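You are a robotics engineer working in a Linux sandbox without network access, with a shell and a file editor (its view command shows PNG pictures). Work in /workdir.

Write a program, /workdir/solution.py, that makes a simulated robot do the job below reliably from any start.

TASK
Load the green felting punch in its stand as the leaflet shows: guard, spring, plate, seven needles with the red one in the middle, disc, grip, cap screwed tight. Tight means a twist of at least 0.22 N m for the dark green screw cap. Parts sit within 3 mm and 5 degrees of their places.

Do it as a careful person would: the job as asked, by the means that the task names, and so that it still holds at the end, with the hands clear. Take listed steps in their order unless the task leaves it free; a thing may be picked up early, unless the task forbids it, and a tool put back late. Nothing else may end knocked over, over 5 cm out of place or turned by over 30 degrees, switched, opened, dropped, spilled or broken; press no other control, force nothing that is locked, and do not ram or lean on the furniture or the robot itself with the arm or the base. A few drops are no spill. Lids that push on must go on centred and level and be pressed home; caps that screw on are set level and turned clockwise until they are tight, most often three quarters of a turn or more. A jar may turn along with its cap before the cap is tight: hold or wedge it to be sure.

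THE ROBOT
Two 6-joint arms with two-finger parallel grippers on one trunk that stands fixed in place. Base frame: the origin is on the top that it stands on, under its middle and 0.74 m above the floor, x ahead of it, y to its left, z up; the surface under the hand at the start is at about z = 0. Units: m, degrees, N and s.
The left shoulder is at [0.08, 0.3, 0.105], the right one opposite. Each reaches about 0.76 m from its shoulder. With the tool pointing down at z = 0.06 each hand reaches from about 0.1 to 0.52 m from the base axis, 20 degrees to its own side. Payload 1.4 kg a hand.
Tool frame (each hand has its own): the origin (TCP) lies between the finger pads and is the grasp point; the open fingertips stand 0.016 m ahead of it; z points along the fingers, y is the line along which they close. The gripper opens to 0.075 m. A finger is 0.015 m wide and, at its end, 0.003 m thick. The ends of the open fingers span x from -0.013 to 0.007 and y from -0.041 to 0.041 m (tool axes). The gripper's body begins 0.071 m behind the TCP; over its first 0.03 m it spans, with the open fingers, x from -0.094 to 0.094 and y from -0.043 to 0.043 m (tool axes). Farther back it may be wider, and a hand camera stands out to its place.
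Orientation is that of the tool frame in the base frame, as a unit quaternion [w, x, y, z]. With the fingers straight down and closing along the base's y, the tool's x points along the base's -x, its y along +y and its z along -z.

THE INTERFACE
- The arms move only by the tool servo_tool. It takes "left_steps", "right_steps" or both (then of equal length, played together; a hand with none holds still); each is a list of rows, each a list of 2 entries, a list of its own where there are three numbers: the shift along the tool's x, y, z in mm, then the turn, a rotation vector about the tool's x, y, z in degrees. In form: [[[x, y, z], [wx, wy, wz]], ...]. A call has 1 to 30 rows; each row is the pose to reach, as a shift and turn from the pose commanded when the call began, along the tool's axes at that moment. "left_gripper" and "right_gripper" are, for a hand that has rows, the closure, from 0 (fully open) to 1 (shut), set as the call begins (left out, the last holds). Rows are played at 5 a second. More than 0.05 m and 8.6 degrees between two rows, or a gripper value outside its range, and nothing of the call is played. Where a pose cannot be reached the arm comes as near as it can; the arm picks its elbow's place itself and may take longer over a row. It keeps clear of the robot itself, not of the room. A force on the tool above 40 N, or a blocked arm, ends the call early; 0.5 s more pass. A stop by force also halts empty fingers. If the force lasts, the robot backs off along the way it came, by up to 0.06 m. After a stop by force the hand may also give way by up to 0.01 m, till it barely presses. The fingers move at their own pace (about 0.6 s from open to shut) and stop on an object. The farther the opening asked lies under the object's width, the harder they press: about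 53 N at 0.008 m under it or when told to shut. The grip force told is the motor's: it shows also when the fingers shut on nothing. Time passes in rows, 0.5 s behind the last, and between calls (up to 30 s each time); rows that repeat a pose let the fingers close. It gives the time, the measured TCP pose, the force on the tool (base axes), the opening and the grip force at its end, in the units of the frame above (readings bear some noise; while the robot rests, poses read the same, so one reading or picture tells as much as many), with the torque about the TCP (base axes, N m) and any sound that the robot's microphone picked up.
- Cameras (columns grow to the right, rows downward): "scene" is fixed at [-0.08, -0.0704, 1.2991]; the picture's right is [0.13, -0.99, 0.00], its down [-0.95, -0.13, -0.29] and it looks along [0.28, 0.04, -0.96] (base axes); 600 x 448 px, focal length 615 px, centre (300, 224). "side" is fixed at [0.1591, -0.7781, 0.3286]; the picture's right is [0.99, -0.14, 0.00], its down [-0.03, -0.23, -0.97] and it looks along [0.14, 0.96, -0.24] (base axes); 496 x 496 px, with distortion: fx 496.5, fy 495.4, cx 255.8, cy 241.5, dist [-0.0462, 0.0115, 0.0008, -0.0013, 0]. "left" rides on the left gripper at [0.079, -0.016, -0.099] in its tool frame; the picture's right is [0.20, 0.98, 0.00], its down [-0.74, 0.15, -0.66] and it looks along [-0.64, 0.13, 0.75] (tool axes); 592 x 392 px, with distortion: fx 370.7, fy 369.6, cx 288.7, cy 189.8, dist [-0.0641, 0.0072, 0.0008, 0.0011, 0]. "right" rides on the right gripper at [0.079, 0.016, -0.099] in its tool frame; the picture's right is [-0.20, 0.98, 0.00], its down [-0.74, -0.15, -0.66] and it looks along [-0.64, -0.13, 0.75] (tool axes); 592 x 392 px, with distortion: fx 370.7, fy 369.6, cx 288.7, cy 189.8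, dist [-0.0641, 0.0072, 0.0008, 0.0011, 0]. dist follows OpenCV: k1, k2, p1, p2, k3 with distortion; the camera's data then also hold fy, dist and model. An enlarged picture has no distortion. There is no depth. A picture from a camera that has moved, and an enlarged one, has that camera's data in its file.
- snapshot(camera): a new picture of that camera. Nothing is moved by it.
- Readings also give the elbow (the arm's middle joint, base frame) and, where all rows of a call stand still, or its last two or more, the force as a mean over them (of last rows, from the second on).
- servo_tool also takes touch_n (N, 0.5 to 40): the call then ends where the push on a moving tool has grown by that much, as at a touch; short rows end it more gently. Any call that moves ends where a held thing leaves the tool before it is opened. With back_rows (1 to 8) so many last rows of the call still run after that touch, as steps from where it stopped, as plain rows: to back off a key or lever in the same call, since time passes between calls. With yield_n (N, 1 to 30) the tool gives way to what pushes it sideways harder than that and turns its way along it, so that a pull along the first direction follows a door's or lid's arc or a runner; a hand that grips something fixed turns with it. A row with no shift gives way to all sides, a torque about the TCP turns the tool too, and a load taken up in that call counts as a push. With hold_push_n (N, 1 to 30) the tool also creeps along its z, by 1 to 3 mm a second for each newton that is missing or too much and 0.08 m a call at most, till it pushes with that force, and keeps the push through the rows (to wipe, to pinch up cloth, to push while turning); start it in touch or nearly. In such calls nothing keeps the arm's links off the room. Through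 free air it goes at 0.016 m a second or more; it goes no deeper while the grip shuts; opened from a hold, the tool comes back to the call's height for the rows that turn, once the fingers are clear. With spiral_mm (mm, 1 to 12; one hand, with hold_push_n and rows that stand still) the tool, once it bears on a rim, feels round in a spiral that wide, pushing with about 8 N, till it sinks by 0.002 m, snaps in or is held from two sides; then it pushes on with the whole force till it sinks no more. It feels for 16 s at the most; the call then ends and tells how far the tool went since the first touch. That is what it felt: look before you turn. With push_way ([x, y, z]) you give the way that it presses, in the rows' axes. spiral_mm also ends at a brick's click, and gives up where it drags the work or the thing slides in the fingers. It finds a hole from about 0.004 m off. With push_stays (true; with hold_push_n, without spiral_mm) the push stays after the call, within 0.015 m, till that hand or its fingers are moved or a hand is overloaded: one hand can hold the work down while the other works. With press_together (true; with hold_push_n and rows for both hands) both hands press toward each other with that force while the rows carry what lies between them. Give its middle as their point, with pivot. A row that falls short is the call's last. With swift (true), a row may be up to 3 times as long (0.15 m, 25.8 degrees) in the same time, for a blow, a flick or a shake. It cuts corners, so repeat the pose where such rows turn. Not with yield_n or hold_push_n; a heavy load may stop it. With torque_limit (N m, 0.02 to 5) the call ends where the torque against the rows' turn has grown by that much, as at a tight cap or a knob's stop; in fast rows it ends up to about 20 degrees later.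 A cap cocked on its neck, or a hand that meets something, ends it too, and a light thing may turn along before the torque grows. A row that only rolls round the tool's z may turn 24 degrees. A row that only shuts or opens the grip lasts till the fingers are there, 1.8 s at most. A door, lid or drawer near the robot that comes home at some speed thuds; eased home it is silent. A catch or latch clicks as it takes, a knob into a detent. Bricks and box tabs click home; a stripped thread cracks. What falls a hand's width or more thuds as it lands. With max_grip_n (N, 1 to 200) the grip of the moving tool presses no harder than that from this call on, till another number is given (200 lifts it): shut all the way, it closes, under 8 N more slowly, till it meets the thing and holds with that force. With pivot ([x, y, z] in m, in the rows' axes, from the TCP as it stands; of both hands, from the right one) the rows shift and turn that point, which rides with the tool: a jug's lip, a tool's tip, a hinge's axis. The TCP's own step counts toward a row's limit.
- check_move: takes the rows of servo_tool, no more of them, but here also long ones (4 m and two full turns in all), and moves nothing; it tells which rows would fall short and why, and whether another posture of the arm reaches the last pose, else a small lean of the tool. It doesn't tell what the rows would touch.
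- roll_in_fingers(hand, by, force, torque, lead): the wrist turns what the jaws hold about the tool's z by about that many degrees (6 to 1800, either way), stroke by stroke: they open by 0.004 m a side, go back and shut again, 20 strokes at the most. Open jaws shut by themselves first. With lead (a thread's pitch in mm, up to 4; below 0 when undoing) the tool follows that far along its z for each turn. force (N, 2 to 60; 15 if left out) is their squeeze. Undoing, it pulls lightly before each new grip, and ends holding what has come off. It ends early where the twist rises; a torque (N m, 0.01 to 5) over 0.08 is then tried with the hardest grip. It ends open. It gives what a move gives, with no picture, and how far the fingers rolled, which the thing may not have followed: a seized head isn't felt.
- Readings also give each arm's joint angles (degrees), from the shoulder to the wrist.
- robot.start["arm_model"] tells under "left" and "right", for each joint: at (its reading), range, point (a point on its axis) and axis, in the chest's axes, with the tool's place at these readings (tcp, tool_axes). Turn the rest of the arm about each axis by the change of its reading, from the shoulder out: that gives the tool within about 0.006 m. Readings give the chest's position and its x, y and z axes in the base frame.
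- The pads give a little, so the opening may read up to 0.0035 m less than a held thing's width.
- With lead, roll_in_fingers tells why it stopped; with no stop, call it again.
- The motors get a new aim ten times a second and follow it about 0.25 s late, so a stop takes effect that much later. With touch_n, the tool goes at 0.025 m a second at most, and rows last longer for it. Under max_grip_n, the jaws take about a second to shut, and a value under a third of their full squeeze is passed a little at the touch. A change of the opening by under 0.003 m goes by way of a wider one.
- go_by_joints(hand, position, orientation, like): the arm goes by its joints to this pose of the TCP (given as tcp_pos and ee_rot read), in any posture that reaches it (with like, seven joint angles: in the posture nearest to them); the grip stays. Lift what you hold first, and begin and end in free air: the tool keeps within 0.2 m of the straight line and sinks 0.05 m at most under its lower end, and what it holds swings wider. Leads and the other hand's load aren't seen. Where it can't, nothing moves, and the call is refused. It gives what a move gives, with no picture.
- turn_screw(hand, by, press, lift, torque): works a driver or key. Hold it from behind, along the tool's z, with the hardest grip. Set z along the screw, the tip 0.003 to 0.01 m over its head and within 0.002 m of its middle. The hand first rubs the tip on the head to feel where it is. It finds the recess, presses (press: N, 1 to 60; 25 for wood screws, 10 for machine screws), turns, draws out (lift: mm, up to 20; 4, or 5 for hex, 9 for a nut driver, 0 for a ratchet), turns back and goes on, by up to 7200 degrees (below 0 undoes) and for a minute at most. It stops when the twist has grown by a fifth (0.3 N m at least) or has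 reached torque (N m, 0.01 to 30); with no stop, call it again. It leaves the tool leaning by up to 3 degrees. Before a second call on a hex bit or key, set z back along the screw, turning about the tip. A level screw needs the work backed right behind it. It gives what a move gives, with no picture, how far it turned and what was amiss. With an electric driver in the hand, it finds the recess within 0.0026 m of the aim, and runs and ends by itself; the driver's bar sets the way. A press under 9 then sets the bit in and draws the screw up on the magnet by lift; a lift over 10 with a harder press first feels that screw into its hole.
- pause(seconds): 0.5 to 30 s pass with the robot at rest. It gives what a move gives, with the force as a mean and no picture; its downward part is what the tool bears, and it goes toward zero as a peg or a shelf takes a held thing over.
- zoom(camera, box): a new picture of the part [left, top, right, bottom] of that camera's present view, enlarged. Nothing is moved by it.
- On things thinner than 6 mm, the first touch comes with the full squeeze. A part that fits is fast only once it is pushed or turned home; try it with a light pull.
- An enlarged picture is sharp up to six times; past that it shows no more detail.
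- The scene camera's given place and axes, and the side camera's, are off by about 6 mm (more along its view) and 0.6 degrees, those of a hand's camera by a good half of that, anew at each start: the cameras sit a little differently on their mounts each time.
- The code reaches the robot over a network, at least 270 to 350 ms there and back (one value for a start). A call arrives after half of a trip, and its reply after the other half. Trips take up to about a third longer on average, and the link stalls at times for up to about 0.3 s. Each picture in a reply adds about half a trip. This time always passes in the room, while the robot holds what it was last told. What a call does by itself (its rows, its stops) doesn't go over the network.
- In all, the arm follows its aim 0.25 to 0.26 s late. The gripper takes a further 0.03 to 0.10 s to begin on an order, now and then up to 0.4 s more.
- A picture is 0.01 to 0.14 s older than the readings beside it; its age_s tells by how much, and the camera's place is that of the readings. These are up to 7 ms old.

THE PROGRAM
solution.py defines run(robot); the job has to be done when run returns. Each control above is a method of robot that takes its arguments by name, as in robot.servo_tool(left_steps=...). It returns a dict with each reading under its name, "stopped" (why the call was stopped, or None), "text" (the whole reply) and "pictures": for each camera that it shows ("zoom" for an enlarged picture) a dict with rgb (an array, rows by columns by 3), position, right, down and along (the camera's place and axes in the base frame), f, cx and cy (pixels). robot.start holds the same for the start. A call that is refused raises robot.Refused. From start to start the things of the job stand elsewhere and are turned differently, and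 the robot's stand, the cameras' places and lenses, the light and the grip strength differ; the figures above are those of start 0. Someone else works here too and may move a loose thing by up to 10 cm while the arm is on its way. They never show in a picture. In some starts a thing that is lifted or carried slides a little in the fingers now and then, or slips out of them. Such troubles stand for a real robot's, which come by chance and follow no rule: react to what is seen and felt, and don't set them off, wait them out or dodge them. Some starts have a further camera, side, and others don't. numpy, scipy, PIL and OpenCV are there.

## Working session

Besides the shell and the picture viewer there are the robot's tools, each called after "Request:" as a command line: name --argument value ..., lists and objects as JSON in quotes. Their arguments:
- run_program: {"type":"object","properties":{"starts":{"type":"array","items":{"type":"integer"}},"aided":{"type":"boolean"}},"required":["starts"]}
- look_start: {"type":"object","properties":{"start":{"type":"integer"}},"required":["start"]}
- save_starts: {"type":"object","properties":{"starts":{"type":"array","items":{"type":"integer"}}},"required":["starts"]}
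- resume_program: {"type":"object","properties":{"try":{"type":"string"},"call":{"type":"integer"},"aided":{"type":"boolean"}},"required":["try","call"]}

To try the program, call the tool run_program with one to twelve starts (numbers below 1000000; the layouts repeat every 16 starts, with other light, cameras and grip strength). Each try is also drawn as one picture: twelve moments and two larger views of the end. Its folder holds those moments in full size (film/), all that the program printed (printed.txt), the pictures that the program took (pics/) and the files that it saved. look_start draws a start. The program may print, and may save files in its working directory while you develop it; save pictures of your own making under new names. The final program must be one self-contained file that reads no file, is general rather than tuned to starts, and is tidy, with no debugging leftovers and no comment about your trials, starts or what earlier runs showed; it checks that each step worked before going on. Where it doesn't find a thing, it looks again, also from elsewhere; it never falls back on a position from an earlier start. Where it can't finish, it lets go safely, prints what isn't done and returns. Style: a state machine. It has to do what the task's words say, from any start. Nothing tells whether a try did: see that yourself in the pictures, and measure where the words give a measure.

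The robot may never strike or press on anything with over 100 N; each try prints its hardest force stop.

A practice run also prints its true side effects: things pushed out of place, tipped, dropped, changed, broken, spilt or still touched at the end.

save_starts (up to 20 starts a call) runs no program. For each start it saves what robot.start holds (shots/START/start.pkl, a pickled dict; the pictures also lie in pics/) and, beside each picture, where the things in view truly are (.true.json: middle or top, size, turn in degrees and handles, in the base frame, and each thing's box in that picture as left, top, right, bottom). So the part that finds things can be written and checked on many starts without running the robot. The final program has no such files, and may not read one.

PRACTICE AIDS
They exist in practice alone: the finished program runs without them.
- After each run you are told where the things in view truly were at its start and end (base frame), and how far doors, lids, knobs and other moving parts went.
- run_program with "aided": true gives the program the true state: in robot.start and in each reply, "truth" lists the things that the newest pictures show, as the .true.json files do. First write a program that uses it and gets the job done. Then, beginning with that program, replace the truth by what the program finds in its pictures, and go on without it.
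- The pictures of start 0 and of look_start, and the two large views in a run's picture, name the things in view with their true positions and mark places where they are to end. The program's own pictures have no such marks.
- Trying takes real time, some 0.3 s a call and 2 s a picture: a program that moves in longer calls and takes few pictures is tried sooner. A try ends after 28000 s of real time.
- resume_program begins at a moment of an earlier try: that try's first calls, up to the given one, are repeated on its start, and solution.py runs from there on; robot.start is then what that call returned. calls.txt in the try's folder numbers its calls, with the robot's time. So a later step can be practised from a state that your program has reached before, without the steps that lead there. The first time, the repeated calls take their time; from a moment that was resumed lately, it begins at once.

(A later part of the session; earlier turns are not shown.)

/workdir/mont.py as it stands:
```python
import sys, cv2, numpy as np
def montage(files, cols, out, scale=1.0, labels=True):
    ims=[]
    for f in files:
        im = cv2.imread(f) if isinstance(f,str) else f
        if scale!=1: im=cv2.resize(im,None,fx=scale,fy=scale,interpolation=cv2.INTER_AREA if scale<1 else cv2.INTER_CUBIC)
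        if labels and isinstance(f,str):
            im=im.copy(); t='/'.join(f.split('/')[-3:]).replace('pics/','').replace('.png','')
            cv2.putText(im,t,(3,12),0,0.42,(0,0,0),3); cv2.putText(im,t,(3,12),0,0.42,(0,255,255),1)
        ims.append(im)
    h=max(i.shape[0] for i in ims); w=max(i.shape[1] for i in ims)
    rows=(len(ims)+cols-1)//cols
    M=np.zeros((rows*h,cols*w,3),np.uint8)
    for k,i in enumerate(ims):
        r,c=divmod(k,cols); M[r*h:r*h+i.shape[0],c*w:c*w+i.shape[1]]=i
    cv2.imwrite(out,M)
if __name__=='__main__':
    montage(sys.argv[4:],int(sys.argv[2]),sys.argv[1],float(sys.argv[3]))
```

View /workdir/v/a.png

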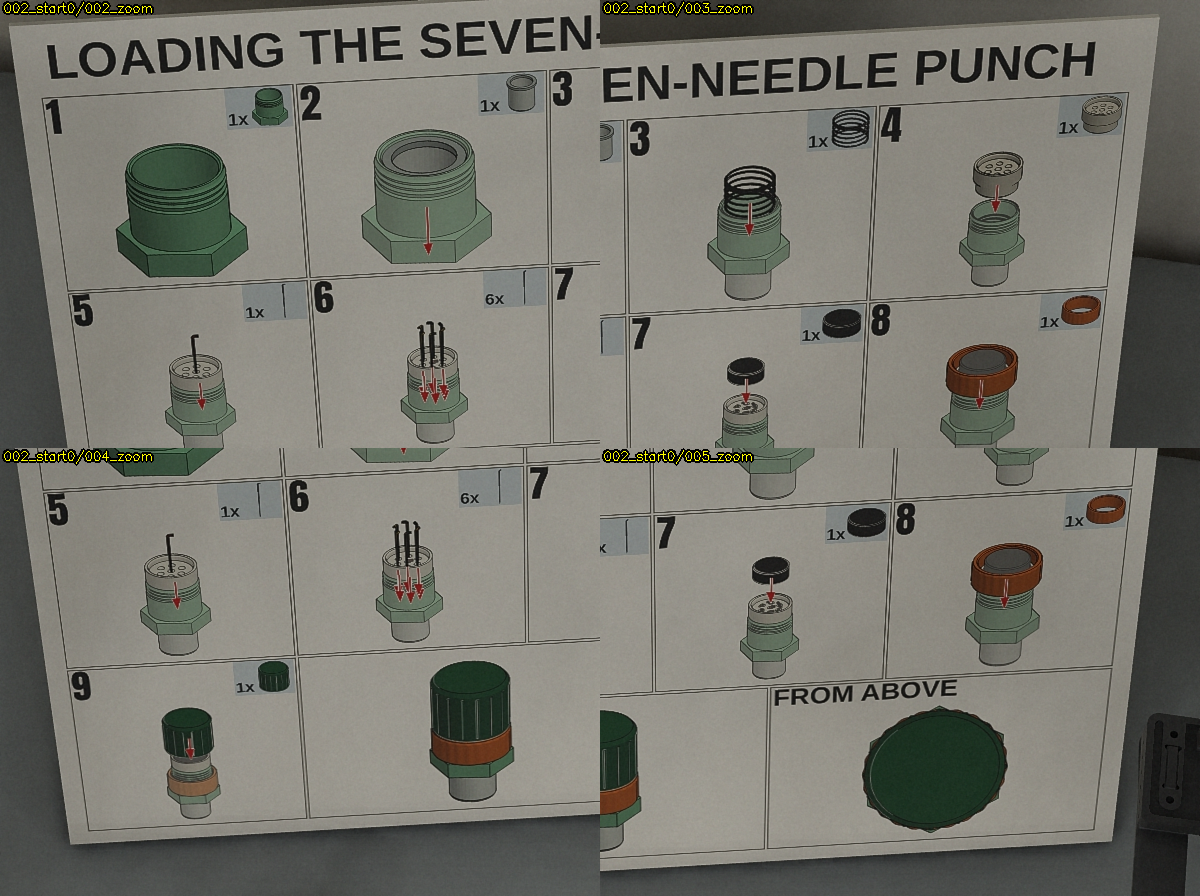

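View /workdir/v/b.png

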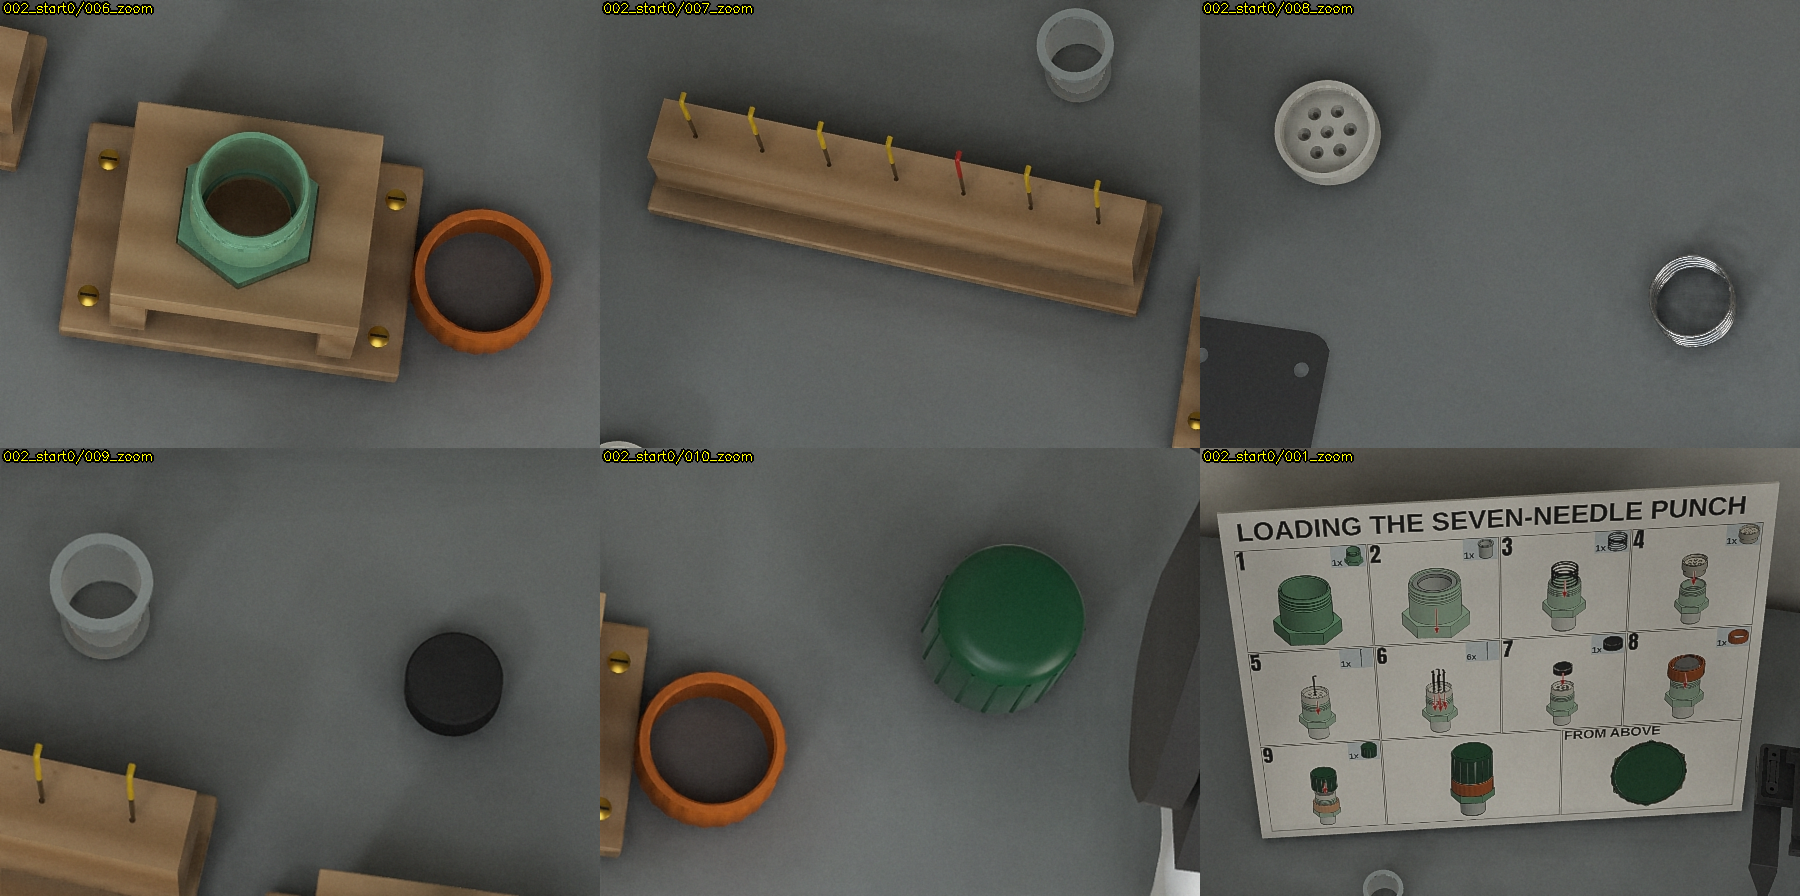

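View /workdir/v/c.png

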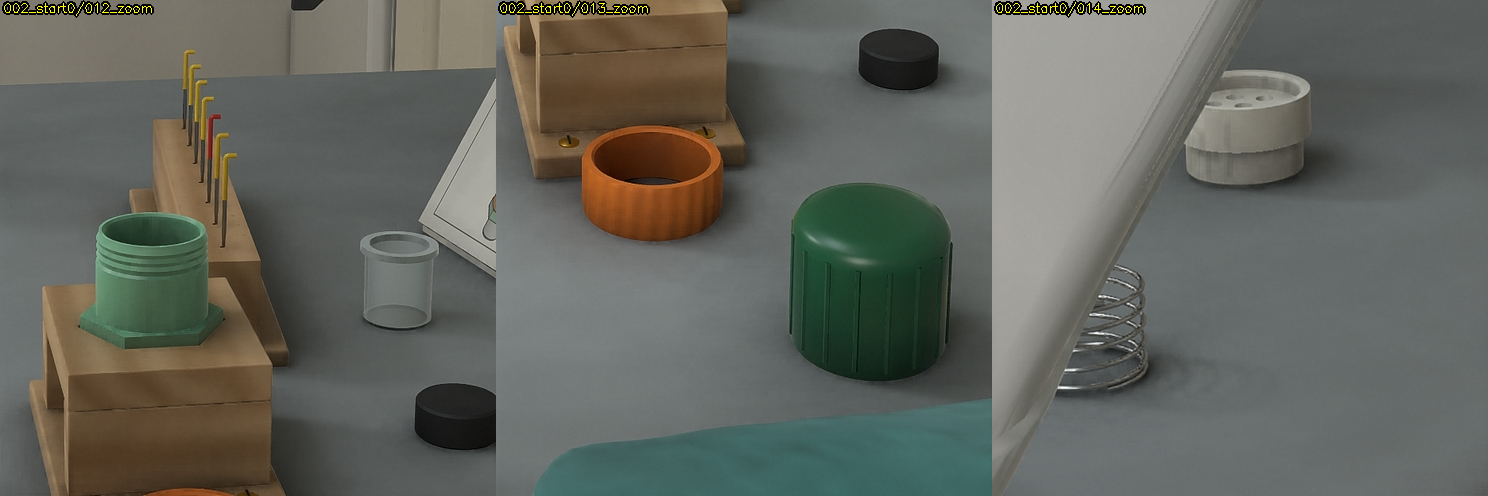

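View /workdir/v/d.png

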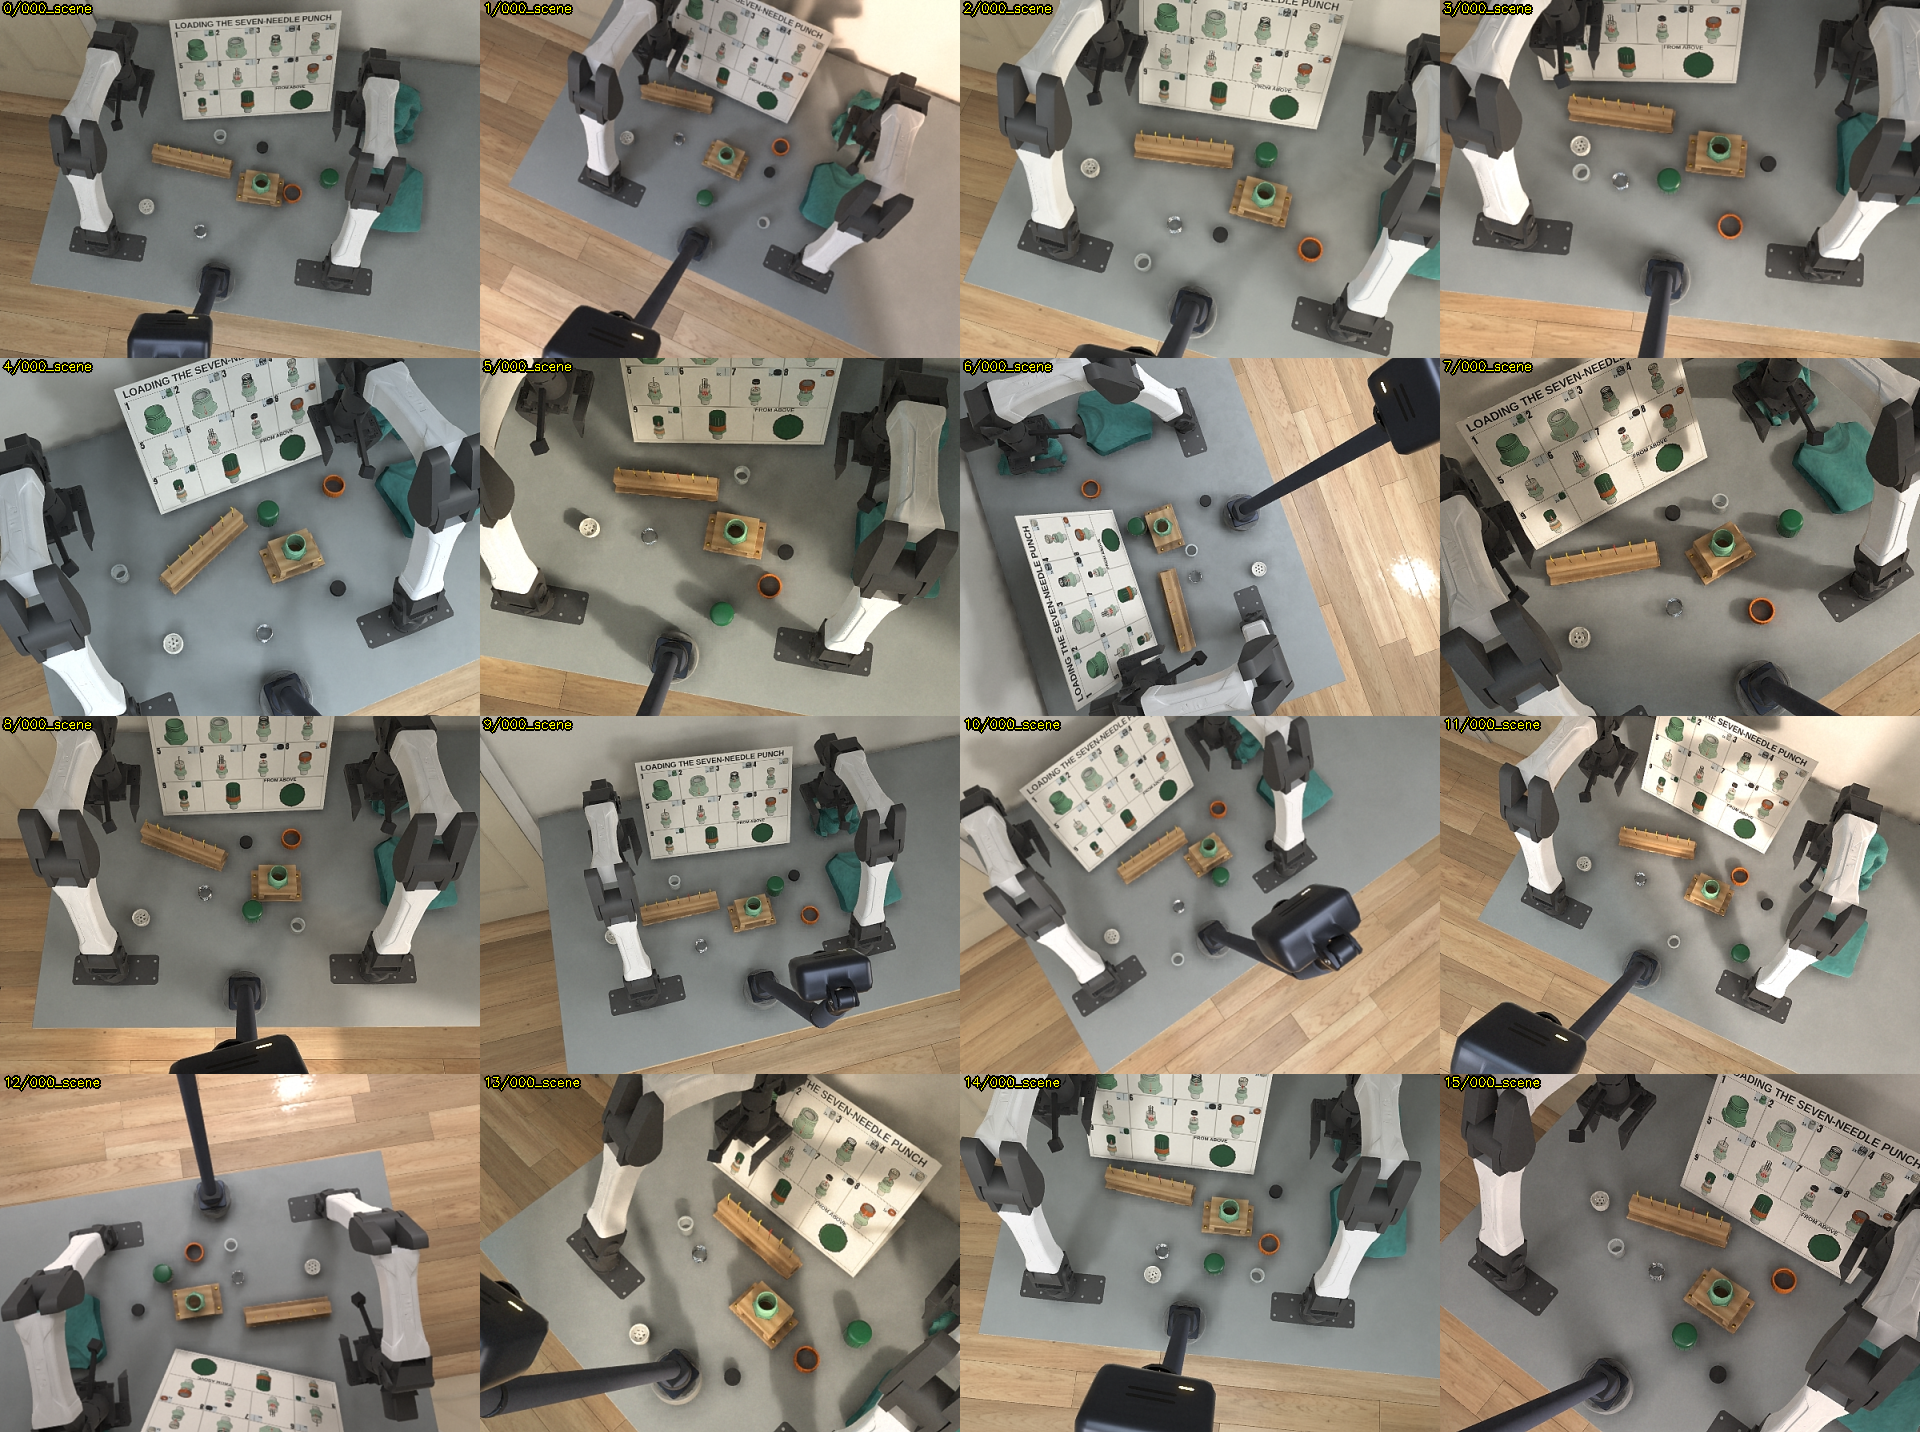

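```bash
cd /workdir; cat > t1.py <<'EOF'
import json,glob,pickle,numpy as np
for i in range(16):
    T={}
    for f in sorted(glob.glob(f'shots/{i}/pics/*.true.json')):
        for t in json.load(open(f))['things']:
            T[(t['name'],tuple(t['centre']))]=t
    s=pickle.load(open(f'shots/{i}/start.pkl','rb'))
    print('==',i,{k:(v['rgb'].shape[:2],v['f'],np.round(v['position'],2).tolist() if k in('scene','side') else '') for k,v in s['pictures'].items()})
    print('  ',s['left_tcp_pos'],s['right_tcp_pos'],s['chest position'],s['arm_model']['left']['point'][0],s['arm_model']['right']['point'][0])
    print('  ','; '.join(f"{t['name'].split()[-1] if 'needle' not in t['name'].split()[-1] else t['name'][0]} {[int(round(1000*c)) for c in t['centre']]} {t.get('yaw')}" for k,t in sorted(T.items()) if 'shirt' not in t['name'] and 'yellow' not in t['name']))
    if i<3: print('  ',{t['name']:t.get('size') for t in T.values()})
EOF
python3 t1.py
```

```text
== 0 {'scene': ((448, 600), 615.4, [-0.08, -0.07, 1.3]), 'right': ((392, 592), 370.7, ''), 'left': ((392, 592), 370.7, ''), 'side': ((496, 496), 496.5, [0.16, -0.78, 0.33])}
   [0.3977, 0.2945, 0.1102] [0.3982, -0.2943, 0.1216] [0.0001, 0.0001, 0.1051] [0.06, 0.3, -0.0409] [0.06, -0.3, -0.0409]
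   rack [318, 116, 23] -94.0; disc [386, -70, 7] 136.0; tube [395, 50, 18] -106.0; cap [318, -260, 22] -25.0; barrel [265, -80, 70] -90.0; spring [127, 62, 12] -66.0; ring [265, -167, 10] -101.0; r [318, 86, 47] -4.0; plate [171, 214, 13] -75.0
   {'clear guard tube': [0.034, 0.034, 0.035], 'guard spring': [0.033, 0.033, 0.024], 'white needle plate': [0.039, 0.039, 0.025], 'red topped needle': [0.005, 0.002, 0.079], 'yellow topped needle': [0.005, 0.002, 0.079], 'black pressure disc': [0.033, 0.033, 0.014], 'orange grip ring': [0.05, 0.05, 0.02], 'dark green screw cap': [0.049, 0.049, 0.044], 'folded teal t-shirt': [0.18, 0.199, 0.02], 'beech needle rack': [0.224, 0.052, 0.046], 'mended teal t-shirt': None, 'green punch barrel': [0.046, 0.053, 0.044]}
== 1 {'scene': ((448, 600), 440.4, [0.03, -0.05, 1.04]), 'right': ((392, 592), 370.7, ''), 'left': ((392, 592), 370.7, ''), 'side': ((496, 496), 646.2, [-0.8, -1.18, 0.6])}
   [0.3981, 0.2943, 0.1147] [0.3979, -0.2948, 0.1217] [0.0001, -0.0, 0.1049] [0.06, 0.3, -0.0409] [0.06, -0.3, -0.0409]
   rack [385, 236, 23] -79.0; disc [286, -114, 7] -72.0; tube [138, -154, 18] -65.0; cap [133, 28, 22] 114.0; spring [267, 175, 12] -53.0; ring [370, -115, 10] -105.0; r [393, 207, 47] 11.0; plate [204, 316, 13] -54.0
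   {'clear guard tube': [0.034, 0.034, 0.035], 'guard spring': [0.033, 0.033, 0.024], 'white needle plate': [0.039, 0.039, 0.025], 'red topped needle': [0.005, 0.002, 0.079], 'yellow topped needle': [0.005, 0.002, 0.079], 'black pressure disc': [0.033, 0.033, 0.014], 'orange grip ring': [0.05, 0.05, 0.02], 'dark green screw cap': [0.049, 0.049, 0.044], 'beech needle rack': [0.224, 0.052, 0.046], 'folded teal t-shirt': [0.18, 0.199, 0.02], 'mended teal t-shirt': None}
== 2 {'scene': ((448, 600), 615.4, [-0.08, -0.04, 1.04]), 'right': ((392, 592), 370.7, ''), 'left': ((392, 592), 370.7, ''), 'side': ((496, 496), 443.8, [-0.08, 0.79, 0.52])}
   [0.3974, 0.2939, 0.1142] [0.398, -0.2941, 0.1218] [0.0, -0.0001, 0.1052] [0.06, 0.3, -0.0409] [0.06, -0.3, -0.0409]
   rack [336, 116, 23] -81.0; disc [172, -13, 7] 178.0; tube [68, 125, 18] 61.0; cap [374, -64, 22] 128.0; barrel [265, -80, 70] -90.0; spring [165, 87, 12] -122.0; ring [193, -204, 10] -86.0; leaflet [547, 57, 133] -83.0; plate [237, 305, 13] 40.0
   {'clear guard tube': [0.034, 0.034, 0.035], 'guard spring': [0.033, 0.033, 0.024], 'white needle plate': [0.039, 0.039, 0.025], 'yellow topped needle': [0.005, 0.002, 0.079], 'black pressure disc': [0.033, 0.033, 0.014], 'orange grip ring': [0.05, 0.05, 0.02], 'dark green screw cap': [0.049, 0.049, 0.044], 'folded teal t-shirt': [0.18, 0.199, 0.02], 'beech needle rack': [0.224, 0.052, 0.046], 'mended teal t-shirt': None, 'green punch barrel': [0.046, 0.053, 0.044], 'punch leaflet': [0.42, 0.193, 0.265]}
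== 3 {'scene': ((448, 600), 615.4, [-0.0, -0.02, 1.02]), 'right': ((392, 592), 370.7, ''), 'left': ((392, 592), 370.7, ''), 'side': ((496, 496), 646.2, [-0.74, -1.23, 0.62])}
   [0.387, 0.2193, 0.1279] [0.3982, -0.2945, 0.1243] [-0.0, 0.0001, 0.105] [0.06, 0.3, -0.0409] [0.06, -0.3, -0.0409]
   rack [333, 130, 23] -92.0; disc [259, -190, 7] 130.0; tube [194, 193, 18] -83.0; cap [197, 14, 22] 94.0; barrel [265, -80, 70] -90.0; spring [188, 114, 12] -128.0; ring [119, -120, 10] -69.0; leaflet [510, 111, 133] -85.0; plate [253, 206, 13] -9.0
== 4 {'scene': ((448, 600), 615.4, [-0.04, 0.11, 1.0]), 'right': ((392, 592), 370.7, ''), 'left': ((392, 592), 370.7, ''), 'side': ((496, 496), 551.6, [-0.02, 0.78, 0.36])}
   [0.3976, 0.2947, 0.1202] [0.3986, -0.2958, 0.1276] [0.0, -0.0002, 0.1049] [0.06, 0.3, -0.0409] [0.06, -0.3, -0.0409]
   disc [166, -194, 7] 81.0; tube [357, 227, 18] 75.0; cap [376, -118, 22] 74.0; barrel [265, -130, 70] -90.0; spring [132, -11, 12] -98.0; ring [391, -289, 10] 47.0; r [362, 17, 47] 25.0; plate [177, 168, 13] -130.0
== 5 {'scene': ((448, 600), 571.0, [0.09, -0.08, 0.98]), 'right': ((392, 592), 370.7, ''), 'left': ((392, 592), 370.7, ''), 'side': ((496, 496), 583.9, [0.34, -0.74, 0.46])}
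   [0.3984, 0.2942, 0.1141] [0.3978, -0.2946, 0.122] [0.0002, -0.0, 0.1049] [0.06, 0.3, -0.0409] [0.06, -0.3, -0.0409]
   rack [352, 84, 23] -86.0; disc [250, -192, 7] -113.0; tube [396, -73, 18] 10.0; cap [99, -81, 22] 102.0; barrel [265, -80, 70] -90.0; spring [232, 99, 12] -87.0; ring [173, -169, 10] -146.0; plate [228, 226, 13] 178.0
== 6 {'scene': ((448, 600), 462.0, [0.15, 0.09, 1.04]), 'right': ((392, 592), 370.7, ''), 'left': ((392, 592), 370.7, ''), 'side': ((496, 496), 646.2, [-0.55, -0.88, 0.56])}
   [0.3058, 0.2947, 0.128] [0.3974, -0.2957, 0.1224] [-0.0, 0.0, 0.1049] [0.06, 0.3, -0.0409] [0.06, -0.3, -0.0409]
   rack [257, 192, 23] -94.0; disc [81, -66, 7] -106.0; tube [163, 53, 18] -57.0; cap [283, -58, 22] 111.0; spring [177, 124, 12] -66.0; ring [372, -202, 10] -127.0; leaflet [433, 80, 133] -90.0; r [257, 162, 47] -4.0; plate [6, 161, 13] -163.0
== 7 {'scene': ((448, 600), 615.4, [0.02, 0.16, 0.95]), 'right': ((392, 592), 370.7, ''), 'left': ((392, 592), 370.7, ''), 'side': ((496, 496), 646.2, [-0.72, -1.14, 0.61])}
   [0.3978, 0.2951, 0.1209] [0.3985, -0.2946, 0.1278] [-0.0, -0.0001, 0.105] [0.06, 0.3, -0.0409] [0.06, -0.3, -0.0409]
   rack [368, 133, 23] -110.0; disc [394, -43, 7] -41.0; tube [356, -137, 18] 21.0; cap [244, -236, 22] 101.0; barrel [265, -80, 70] -90.0; spring [216, 58, 12] -75.0; ring [123, -84, 10] 54.0; leaflet [566, 31, 133] -89.0; plate [256, 243, 13] 115.0
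== 8 {'scene': ((448, 600), 523.1, [-0.07, 0.0, 0.98]), 'right': ((392, 592), 370.7, ''), 'left': ((392, 592), 370.7, ''), 'side': ((496, 496), 517.9, [-0.28, -0.64, 0.41])}
   [0.397, 0.294, 0.1146] [0.3976, -0.2953, 0.1225] [0.0, -0.0, 0.105] [0.06, 0.3, -0.0409] [0.06, -0.3, -0.0409]
   rack [369, 151, 23] -111.0; disc [383, -7, 7] -50.0; tube [158, -126, 18] 1.0; cap [194, -20, 22] -178.0; barrel [265, -80, 70] -90.0; spring [245, 95, 12] 167.0; ring [389, -122, 10] -158.0; plate [181, 246, 13] 12.0
== 9 {'scene': ((448, 600), 615.4, [-0.24, 0.18, 1.31]), 'right': ((392, 592), 370.7, ''), 'left': ((392, 592), 370.7, ''), 'side': ((496, 496), 482.1, [-0.23, -0.62, 0.49])}
   [0.398, 0.2941, 0.1147] [0.3984, -0.2946, 0.122] [0.0001, 0.0002, 0.1048] [0.06, 0.3, -0.0409] [0.06, -0.3, -0.0409]
   rack [280, 165, 23] -90.0; disc [306, -184, 7] -81.0; tube [357, 163, 18] 157.0; cap [280, -116, 22] -123.0; barrel [215, -30, 70] -90.0; spring [157, 130, 12] -52.0; rocker [686, 350, 453] None; ring [174, -190, 10] -111.0; leaflet [531, -3, 133] -95.0; r [282, 135, 47] 0.0; plate [237, 362, 13] -84.0
== 10 {'scene': ((448, 600), 483.9, [-0.12, 0.15, 1.05]), 'right': ((392, 592), 370.7, ''), 'left': ((392, 592), 370.7, ''), 'side': ((496, 496), 533.6, [0.32, -0.85, 0.39])}
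   [0.398, 0.2945, 0.121] [0.3982, -0.2948, 0.1256] [0.0002, 0.0001, 0.105] [0.06, 0.3, -0.0409] [0.06, -0.3, -0.0409]
   disc [138, -303, 7] 100.0; tube [10, 112, 18] -144.0; cap [138, -119, 22] 116.0; barrel [215, -130, 70] -90.0; spring [134, 27, 12] -120.0; ring [322, -242, 10] -22.0; leaflet [498, -8, 133] -81.0; r [311, -26, 47] 3.0; plate [165, 226, 13] 70.0
== 11 {'scene': ((448, 600), 465.1, [0.0, -0.1, 1.03]), 'right': ((392, 592), 370.7, ''), 'left': ((392, 592), 370.7, ''), 'side': ((496, 496), 646.2, [-0.32, 1.5, 0.48])}
   [0.3974, 0.2946, 0.1149] [0.3983, -0.2949, 0.1225] [-0.0, -0.0001, 0.1051] [0.06, 0.3, -0.0409] [0.06, -0.3, -0.0409]
   rack [343, 118, 23] -77.0; disc [308, -240, 7] -166.0; tube [100, -47, 18] -145.0; cap [146, -220, 22] 93.0; barrel [265, -80, 70] -90.0; spring [225, 115, 12] -113.0; ring [350, -139, 10] 70.0; leaflet [561, 23, 133] -95.0; plate [196, 280, 13] 77.0
== 12 {'scene': ((448, 600), 490.7, [0.28, 0.03, 1.03]), 'right': ((392, 592), 370.7, ''), 'left': ((392, 592), 370.7, ''), 'side': ((496, 496), 432.8, [-0.31, -0.57, 0.49])}
   [0.3976, 0.2946, 0.1121] [0.3985, -0.2961, 0.1216] [0.0, 0.0, 0.1048] [0.06, 0.3, -0.0409] [0.06, -0.3, -0.0409]
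   rack [327, 147, 23] -91.0; disc [262, -237, 7] 169.0; tube [133, 30, 18] -136.0; cap [179, -156, 22] -77.0; barrel [265, -80, 70] -90.0; spring [218, 35, 12] -109.0; ring [135, -69, 10] -108.0; leaflet [539, 10, 133] -111.0; plate [222, 232, 13] 106.0
== 13 {'scene': ((448, 600), 615.4, [-0.05, -0.18, 0.99]), 'right': ((392, 592), 370.7, ''), 'left': ((392, 592), 370.7, ''), 'side': ((496, 496), 524.5, [0.0, 0.78, 0.33])}
   [0.3877, 0.2202, 0.1269] [0.3977, -0.2955, 0.122] [-0.0, 0.0001, 0.105] [0.06, 0.3, -0.0409] [0.06, -0.3, -0.0409]
   rack [331, 101, 23] -89.0; disc [79, -75, 7] 102.0; tube [236, 228, 18] 90.0; cap [316, -192, 22] -158.0; spring [213, 160, 12] -118.0; ring [207, -154, 10] -76.0; leaflet [502, 105, 133] -88.0; r [334, 71, 47] 1.0; plate [4, 114, 13] -178.0
== 14 {'scene': ((448, 600), 534.1, [-0.06, -0.04, 1.03]), 'right': ((392, 592), 370.7, ''), 'left': ((392, 592), 370.7, ''), 'side': ((496, 496), 488.7, [-0.23, -0.75, 0.37])}
   [0.3976, 0.2939, 0.1455] [0.398, -0.294, 0.1222] [-0.0001, -0.0001, 0.1049] [0.06, 0.3, -0.0409] [0.06, -0.3, -0.0409]
   rack [329, 120, 23] -97.0; disc [347, -195, 7] -6.0; tube [125, -159, 18] -71.0; cap [144, -56, 22] 112.0; barrel [265, -80, 70] -90.0; spring [165, 71, 12] -88.0; ring [208, -185, 10] 58.0; leaflet [490, 72, 133] -91.0; plate [106, 87, 13] -65.0
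== 15 {'scene': ((448, 600), 615.4, [0.0, -0.17, 0.97]), 'right': ((392, 592), 370.7, ''), 'left': ((392, 592), 370.7, ''), 'side': ((496, 496), 646.2, [0.21, -1.06, 0.66])}
   [0.3974, 0.2941, 0.1151] [0.3983, -0.2943, 0.1224] [-0.0002, -0.0001, 0.105] [0.06, 0.3, -0.0409] [0.06, -0.3, -0.0409]
   rack [362, 88, 23] -73.0; disc [141, -160, 7] 1.0; tube [232, 155, 18] 91.0; cap [162, -67, 22] 57.0; barrel [265, -80, 70] -90.0; spring [241, 59, 12] -105.0; ring [376, -166, 10] 60.0; leaflet [540, -68, 133] -88.0; plate [301, 255, 13] 123.0
```

View /workdir/runs/002_start0/film.png

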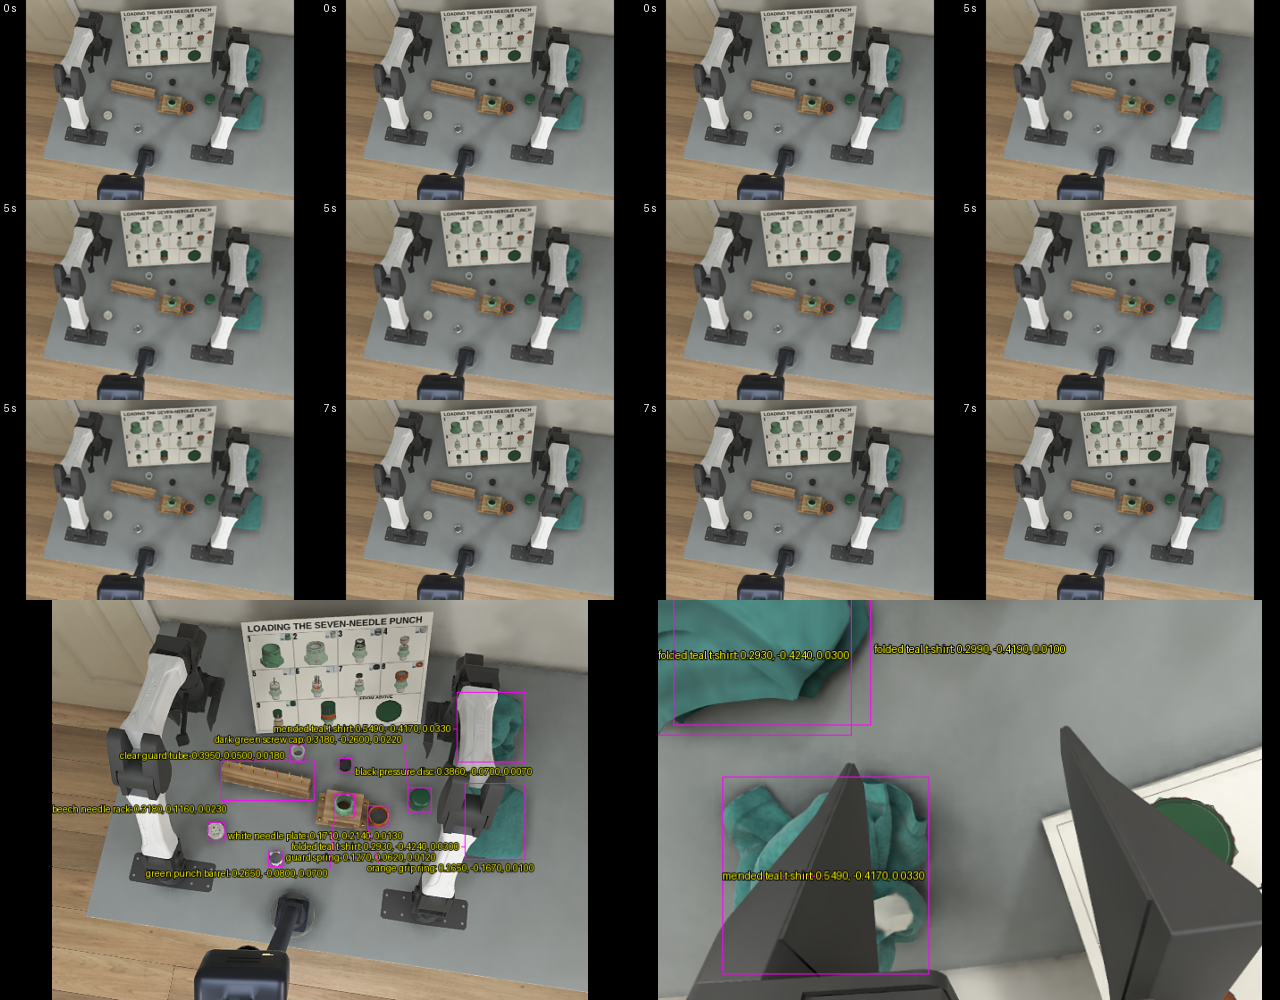

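```bash
cd /workdir; cat > solution.py <<'EOF'
import numpy as np, cv2, pickle, time, os, sys
def run(robot):
    print(os.getcwd(), os.path.exists('/workdir/mont.py'), os.cpu_count())
    log=[]
    def mv(rows,**k):
        t=time.time()
        r=robot.servo_tool(left_steps=rows,**k)
        print(rows[-1],len(rows),'->',r['time'],r['left_tcp_pos'],r['left_ee_rot'],r['left_joint angles'],r['left_wrist_force'],r['left_gripper_width'],r['stopped'],list(r['pictures']),round(time.time()-t,2))
        return r
    r=mv([[[0,0,0],[0,0,0]]])
    print(r['text']); print(list(r))
    mv([[[0,0,-40],[0,0,0]],[[0,0,-80],[0,0,0]]])
    mv([[[0,0,0],[0,0,0]]])
    mv([[[40,0,0],[0,0,0]],[[80,0,0],[0,0,0]]])
    mv([[[0,0,0],[0,0,0]]])
    for i in range(10): mv([[[-1,0,0],[0,0,0]]])
    for i in range(10): mv([[[0,-1,0],[0,0,0]]])
    for i in range(12): mv([[[0,0,1],[0,0,0]]])
    t=time.time(); r=robot.check_move(left_steps=[[[0,-700,0],[0,0,0]]]); print(r,time.time()-t)
    t=time.time(); r=robot.check_move(left_steps=[[[0,-100,0],[0,0,0]]]); print(r,time.time()-t)
    t=time.time(); r=robot.snapshot(camera='left'); print(r['text'],list(r),time.time()-t)
    t=time.time(); r=robot.zoom(camera='left',box=[0,0,592,392]); print(r['text'],time.time()-t)
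    print({k:(v if k!='rgb' else v.shape) for k,v in r['pictures']['zoom'].items()})
    mv([[[0,0,0],[0,0,0]]],left_gripper=1)
    t=time.time(); r=robot.zoom(camera='left',box=[200,80,400,212]); print(r['text'],time.time()-t)
    t=time.time(); r=robot.go_by_joints(hand='left',position=[0.265,-0.04,0.14],orientation=[0,0.5,0.866,0]); print(r['text'],time.time()-t)
    robot.snapshot(camera='left')
    mv([[[0,0,0],[0,0,0]]],left_gripper=0.5)
    robot.snapshot(camera='left');robot.snapshot(camera='side');robot.snapshot(camera='scene')
EOF
```

```text
(no output)
```

Request:
run_program --starts '[0]'

```text
start 0: the program crashed; ended at 45 s after 44 calls; force stops 0; side effects: none; picture: runs/003_start0/film.png
truly, at the start (base frame, m): clear guard tube middle [0.395, 0.05, 0.018], turned -106.0 degrees; guard spring middle [0.127, 0.062, 0.012], turned -66.0 degrees; white needle plate middle [0.171, 0.214, 0.013], turned -75.0 degrees; red topped needle middle [0.318, 0.086, 0.047], turned -4.0 degrees; yellow topped needle middle [0.316, 0.056, 0.047], turned -4.0 degrees; yellow topped needle middle [0.313, 0.026, 0.047], turned -4.0 degrees; yellow topped needle middle [0.327, 0.206, 0.047], turned -4.0 degrees; yellow topped needle middle [0.32, 0.116, 0.047], turned -4.0 degrees; black pressure disc middle [0.386, -0.07, 0.007], turned 136.0 degrees; orange grip ring middle [0.265, -0.167, 0.01], turned -101.0 degrees; dark green screw cap middle [0.318, -0.26, 0.022], turned -25.0 degrees; folded teal t-shirt middle [0.293, -0.424, 0.03], turned -89.0 degrees; folded teal t-shirt middle [0.299, -0.419, 0.01], turned -91.0 degrees; beech needle rack middle [0.318, 0.116, 0.023], turned -94.0 degrees; mended teal t-shirt middle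 [0.549, -0.417, 0.033], its own corners (two of the hem, then the upper outer ends) [[0.451, -0.443, 0.002], [0.542, -0.455, 0.002], [0.622, -0.484, 0.003], [0.508, -0.348, 0.003]], the middle of its top edge [0.651, -0.383, 0.009], 22% lying open; green punch barrel middle [0.265, -0.08, 0.07], turned -90.0 degrees
truly, at the end (base frame, m): clear guard tube middle [0.395, 0.05, 0.018], turned -106.0 degrees; guard spring middle [0.127, 0.062, 0.012], turned -66.0 degrees; white needle plate middle [0.171, 0.214, 0.013], turned -75.0 degrees; red topped needle middle [0.318, 0.086, 0.047], turned -4.0 degrees; yellow topped needle middle [0.316, 0.056, 0.047], turned -4.0 degrees; yellow topped needle middle [0.313, 0.026, 0.047], turned -4.0 degrees; yellow topped needle middle [0.327, 0.206, 0.047], turned -4.0 degrees; yellow topped needle middle [0.325, 0.176, 0.047], turned -4.0 degrees; yellow topped needle middle [0.322, 0.146, 0.047], turned -4.0 degrees; yellow topped needle middle [0.32, 0.116, 0.047], turned -4.0 degrees; black pressure disc middle [0.386, -0.07, 0.007], turned 136.0 degrees; orange grip ring middle [0.265, -0.167, 0.01], turned -101.0 degrees; dark green screw cap middle [0.318, -0.26, 0.022], turned -25.0 degrees; folded teal t-shirt middle [0.293, -0.424, 0.03], turned -89.0 degrees; folded teal t-shirt middle [0.299, -0.419, 0.01], turned -91.0 degrees; beech needle rack middle [0.318, 0.116, 0.023], turned -94.0 degrees
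 0.149] [0.001, -0.001, 1.0, -0.006] [2.0, 8.9, 0.0, 89.6, 81.4, 89.3, 2.1] [0.3, 0.9, 1.9] 0.0751 None [] 1.63
[[0, 0, 1], [0, 0, 0]] 1 -> 38.3 [0.3283, 0.2869, 0.1476] [0.001, -0.001, 1.0, -0.006] [2.0, 8.9, 0.0, 89.9, 81.1, 89.3, 2.1] [0.1, -0.3, 1.8] 0.0751 None [] 1.48
[[0, 0, 1], [0, 0, 0]] 1 -> 39.4 [0.3285, 0.2868, 0.146] [0.001, -0.001, 1.0, -0.006] [2.0, 8.9, 0.0, 90.2, 80.8, 89.3, 2.1] [0.0, 0.8, 2.4] 0.0751 None [] 2.0
[[0, 0, 1], [0, 0, 0]] 1 -> 40.6 [0.3288, 0.2868, 0.1455] [0.002, -0.001, 1.0, -0.006] [2.0, 8.9, 0.0, 90.3, 80.6, 89.3, 2.1] [1.0, 0.0, 3.0] 0.0751 None [] 1.79
{'stopped': None, 'text': 'left hand would fall short: row 1 (row 1: joint 4 at its end (1 is at the shoulder); short by 0.451 m and 0.0 degrees; no clear posture reaches the last pose from here)', 'left hand would fall short': 'row 1 (row 1: joint 4 at its end (1 is at the shoulder); short by 0.451 m and 0.0 degrees; no clear posture reaches the last pose from here)', 'pictures': {}} 0.7555272579193115
{'stopped': None, 'text': 'every row is in reach', 'every row is in reach': '', 'pictures': {}} 0.6176035404205322
taken ['stopped', 'text', 'taken', 'pictures'] 1.4841454029083252
0.94 times; it has an f, cx and cy of its own 2.123331069946289
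{'position': array([0.2489, 0.2723, 0.2432]), 'right': array([-0.204 ,  0.9789, -0.0119]), 'down': array([0.7385, 0.1619, 0.6547]), 'along': array([ 0.6428,  0.1248, -0.7558]), 'f': 348.3, 'cx': 289.1, 'cy': 190.3, 'age_s': 0.1, 'rgb': (393, 592, 3)}
[[0, 0, 0], [0, 0, 0]] 1 -> 43.9 [0.3288, 0.2866, 0.1443] [0.001, 0.0, 1.0, -0.007] [2.1, 8.9, 0.0, 90.6, 80.4, 89.3, 2.1] [0.4, 0.7, 2.0] 0.0 None [] 2.34
2.93 times; it has an f, cx and cy of its own 2.1775221824645996
Traceback (most recent call last):
  File "solution.py", line 26, in run
    t=time.time(); r=robot.go_by_joints(hand='left',position=[0.265,-0.04,0.14],orientation=[0,0.5,0.866,0]); print(r['text'],time.time()-t)
                     ~~~~~~~~~~~~~~~~~~^^^^^^^^^^^^^^^^^^^^^^^^^^^^^^^^^^^^^^^^^^^^^^^^^^^^^^^^^^^^^^^^^^^^^
Refused: it found no way there; nothing moved
```

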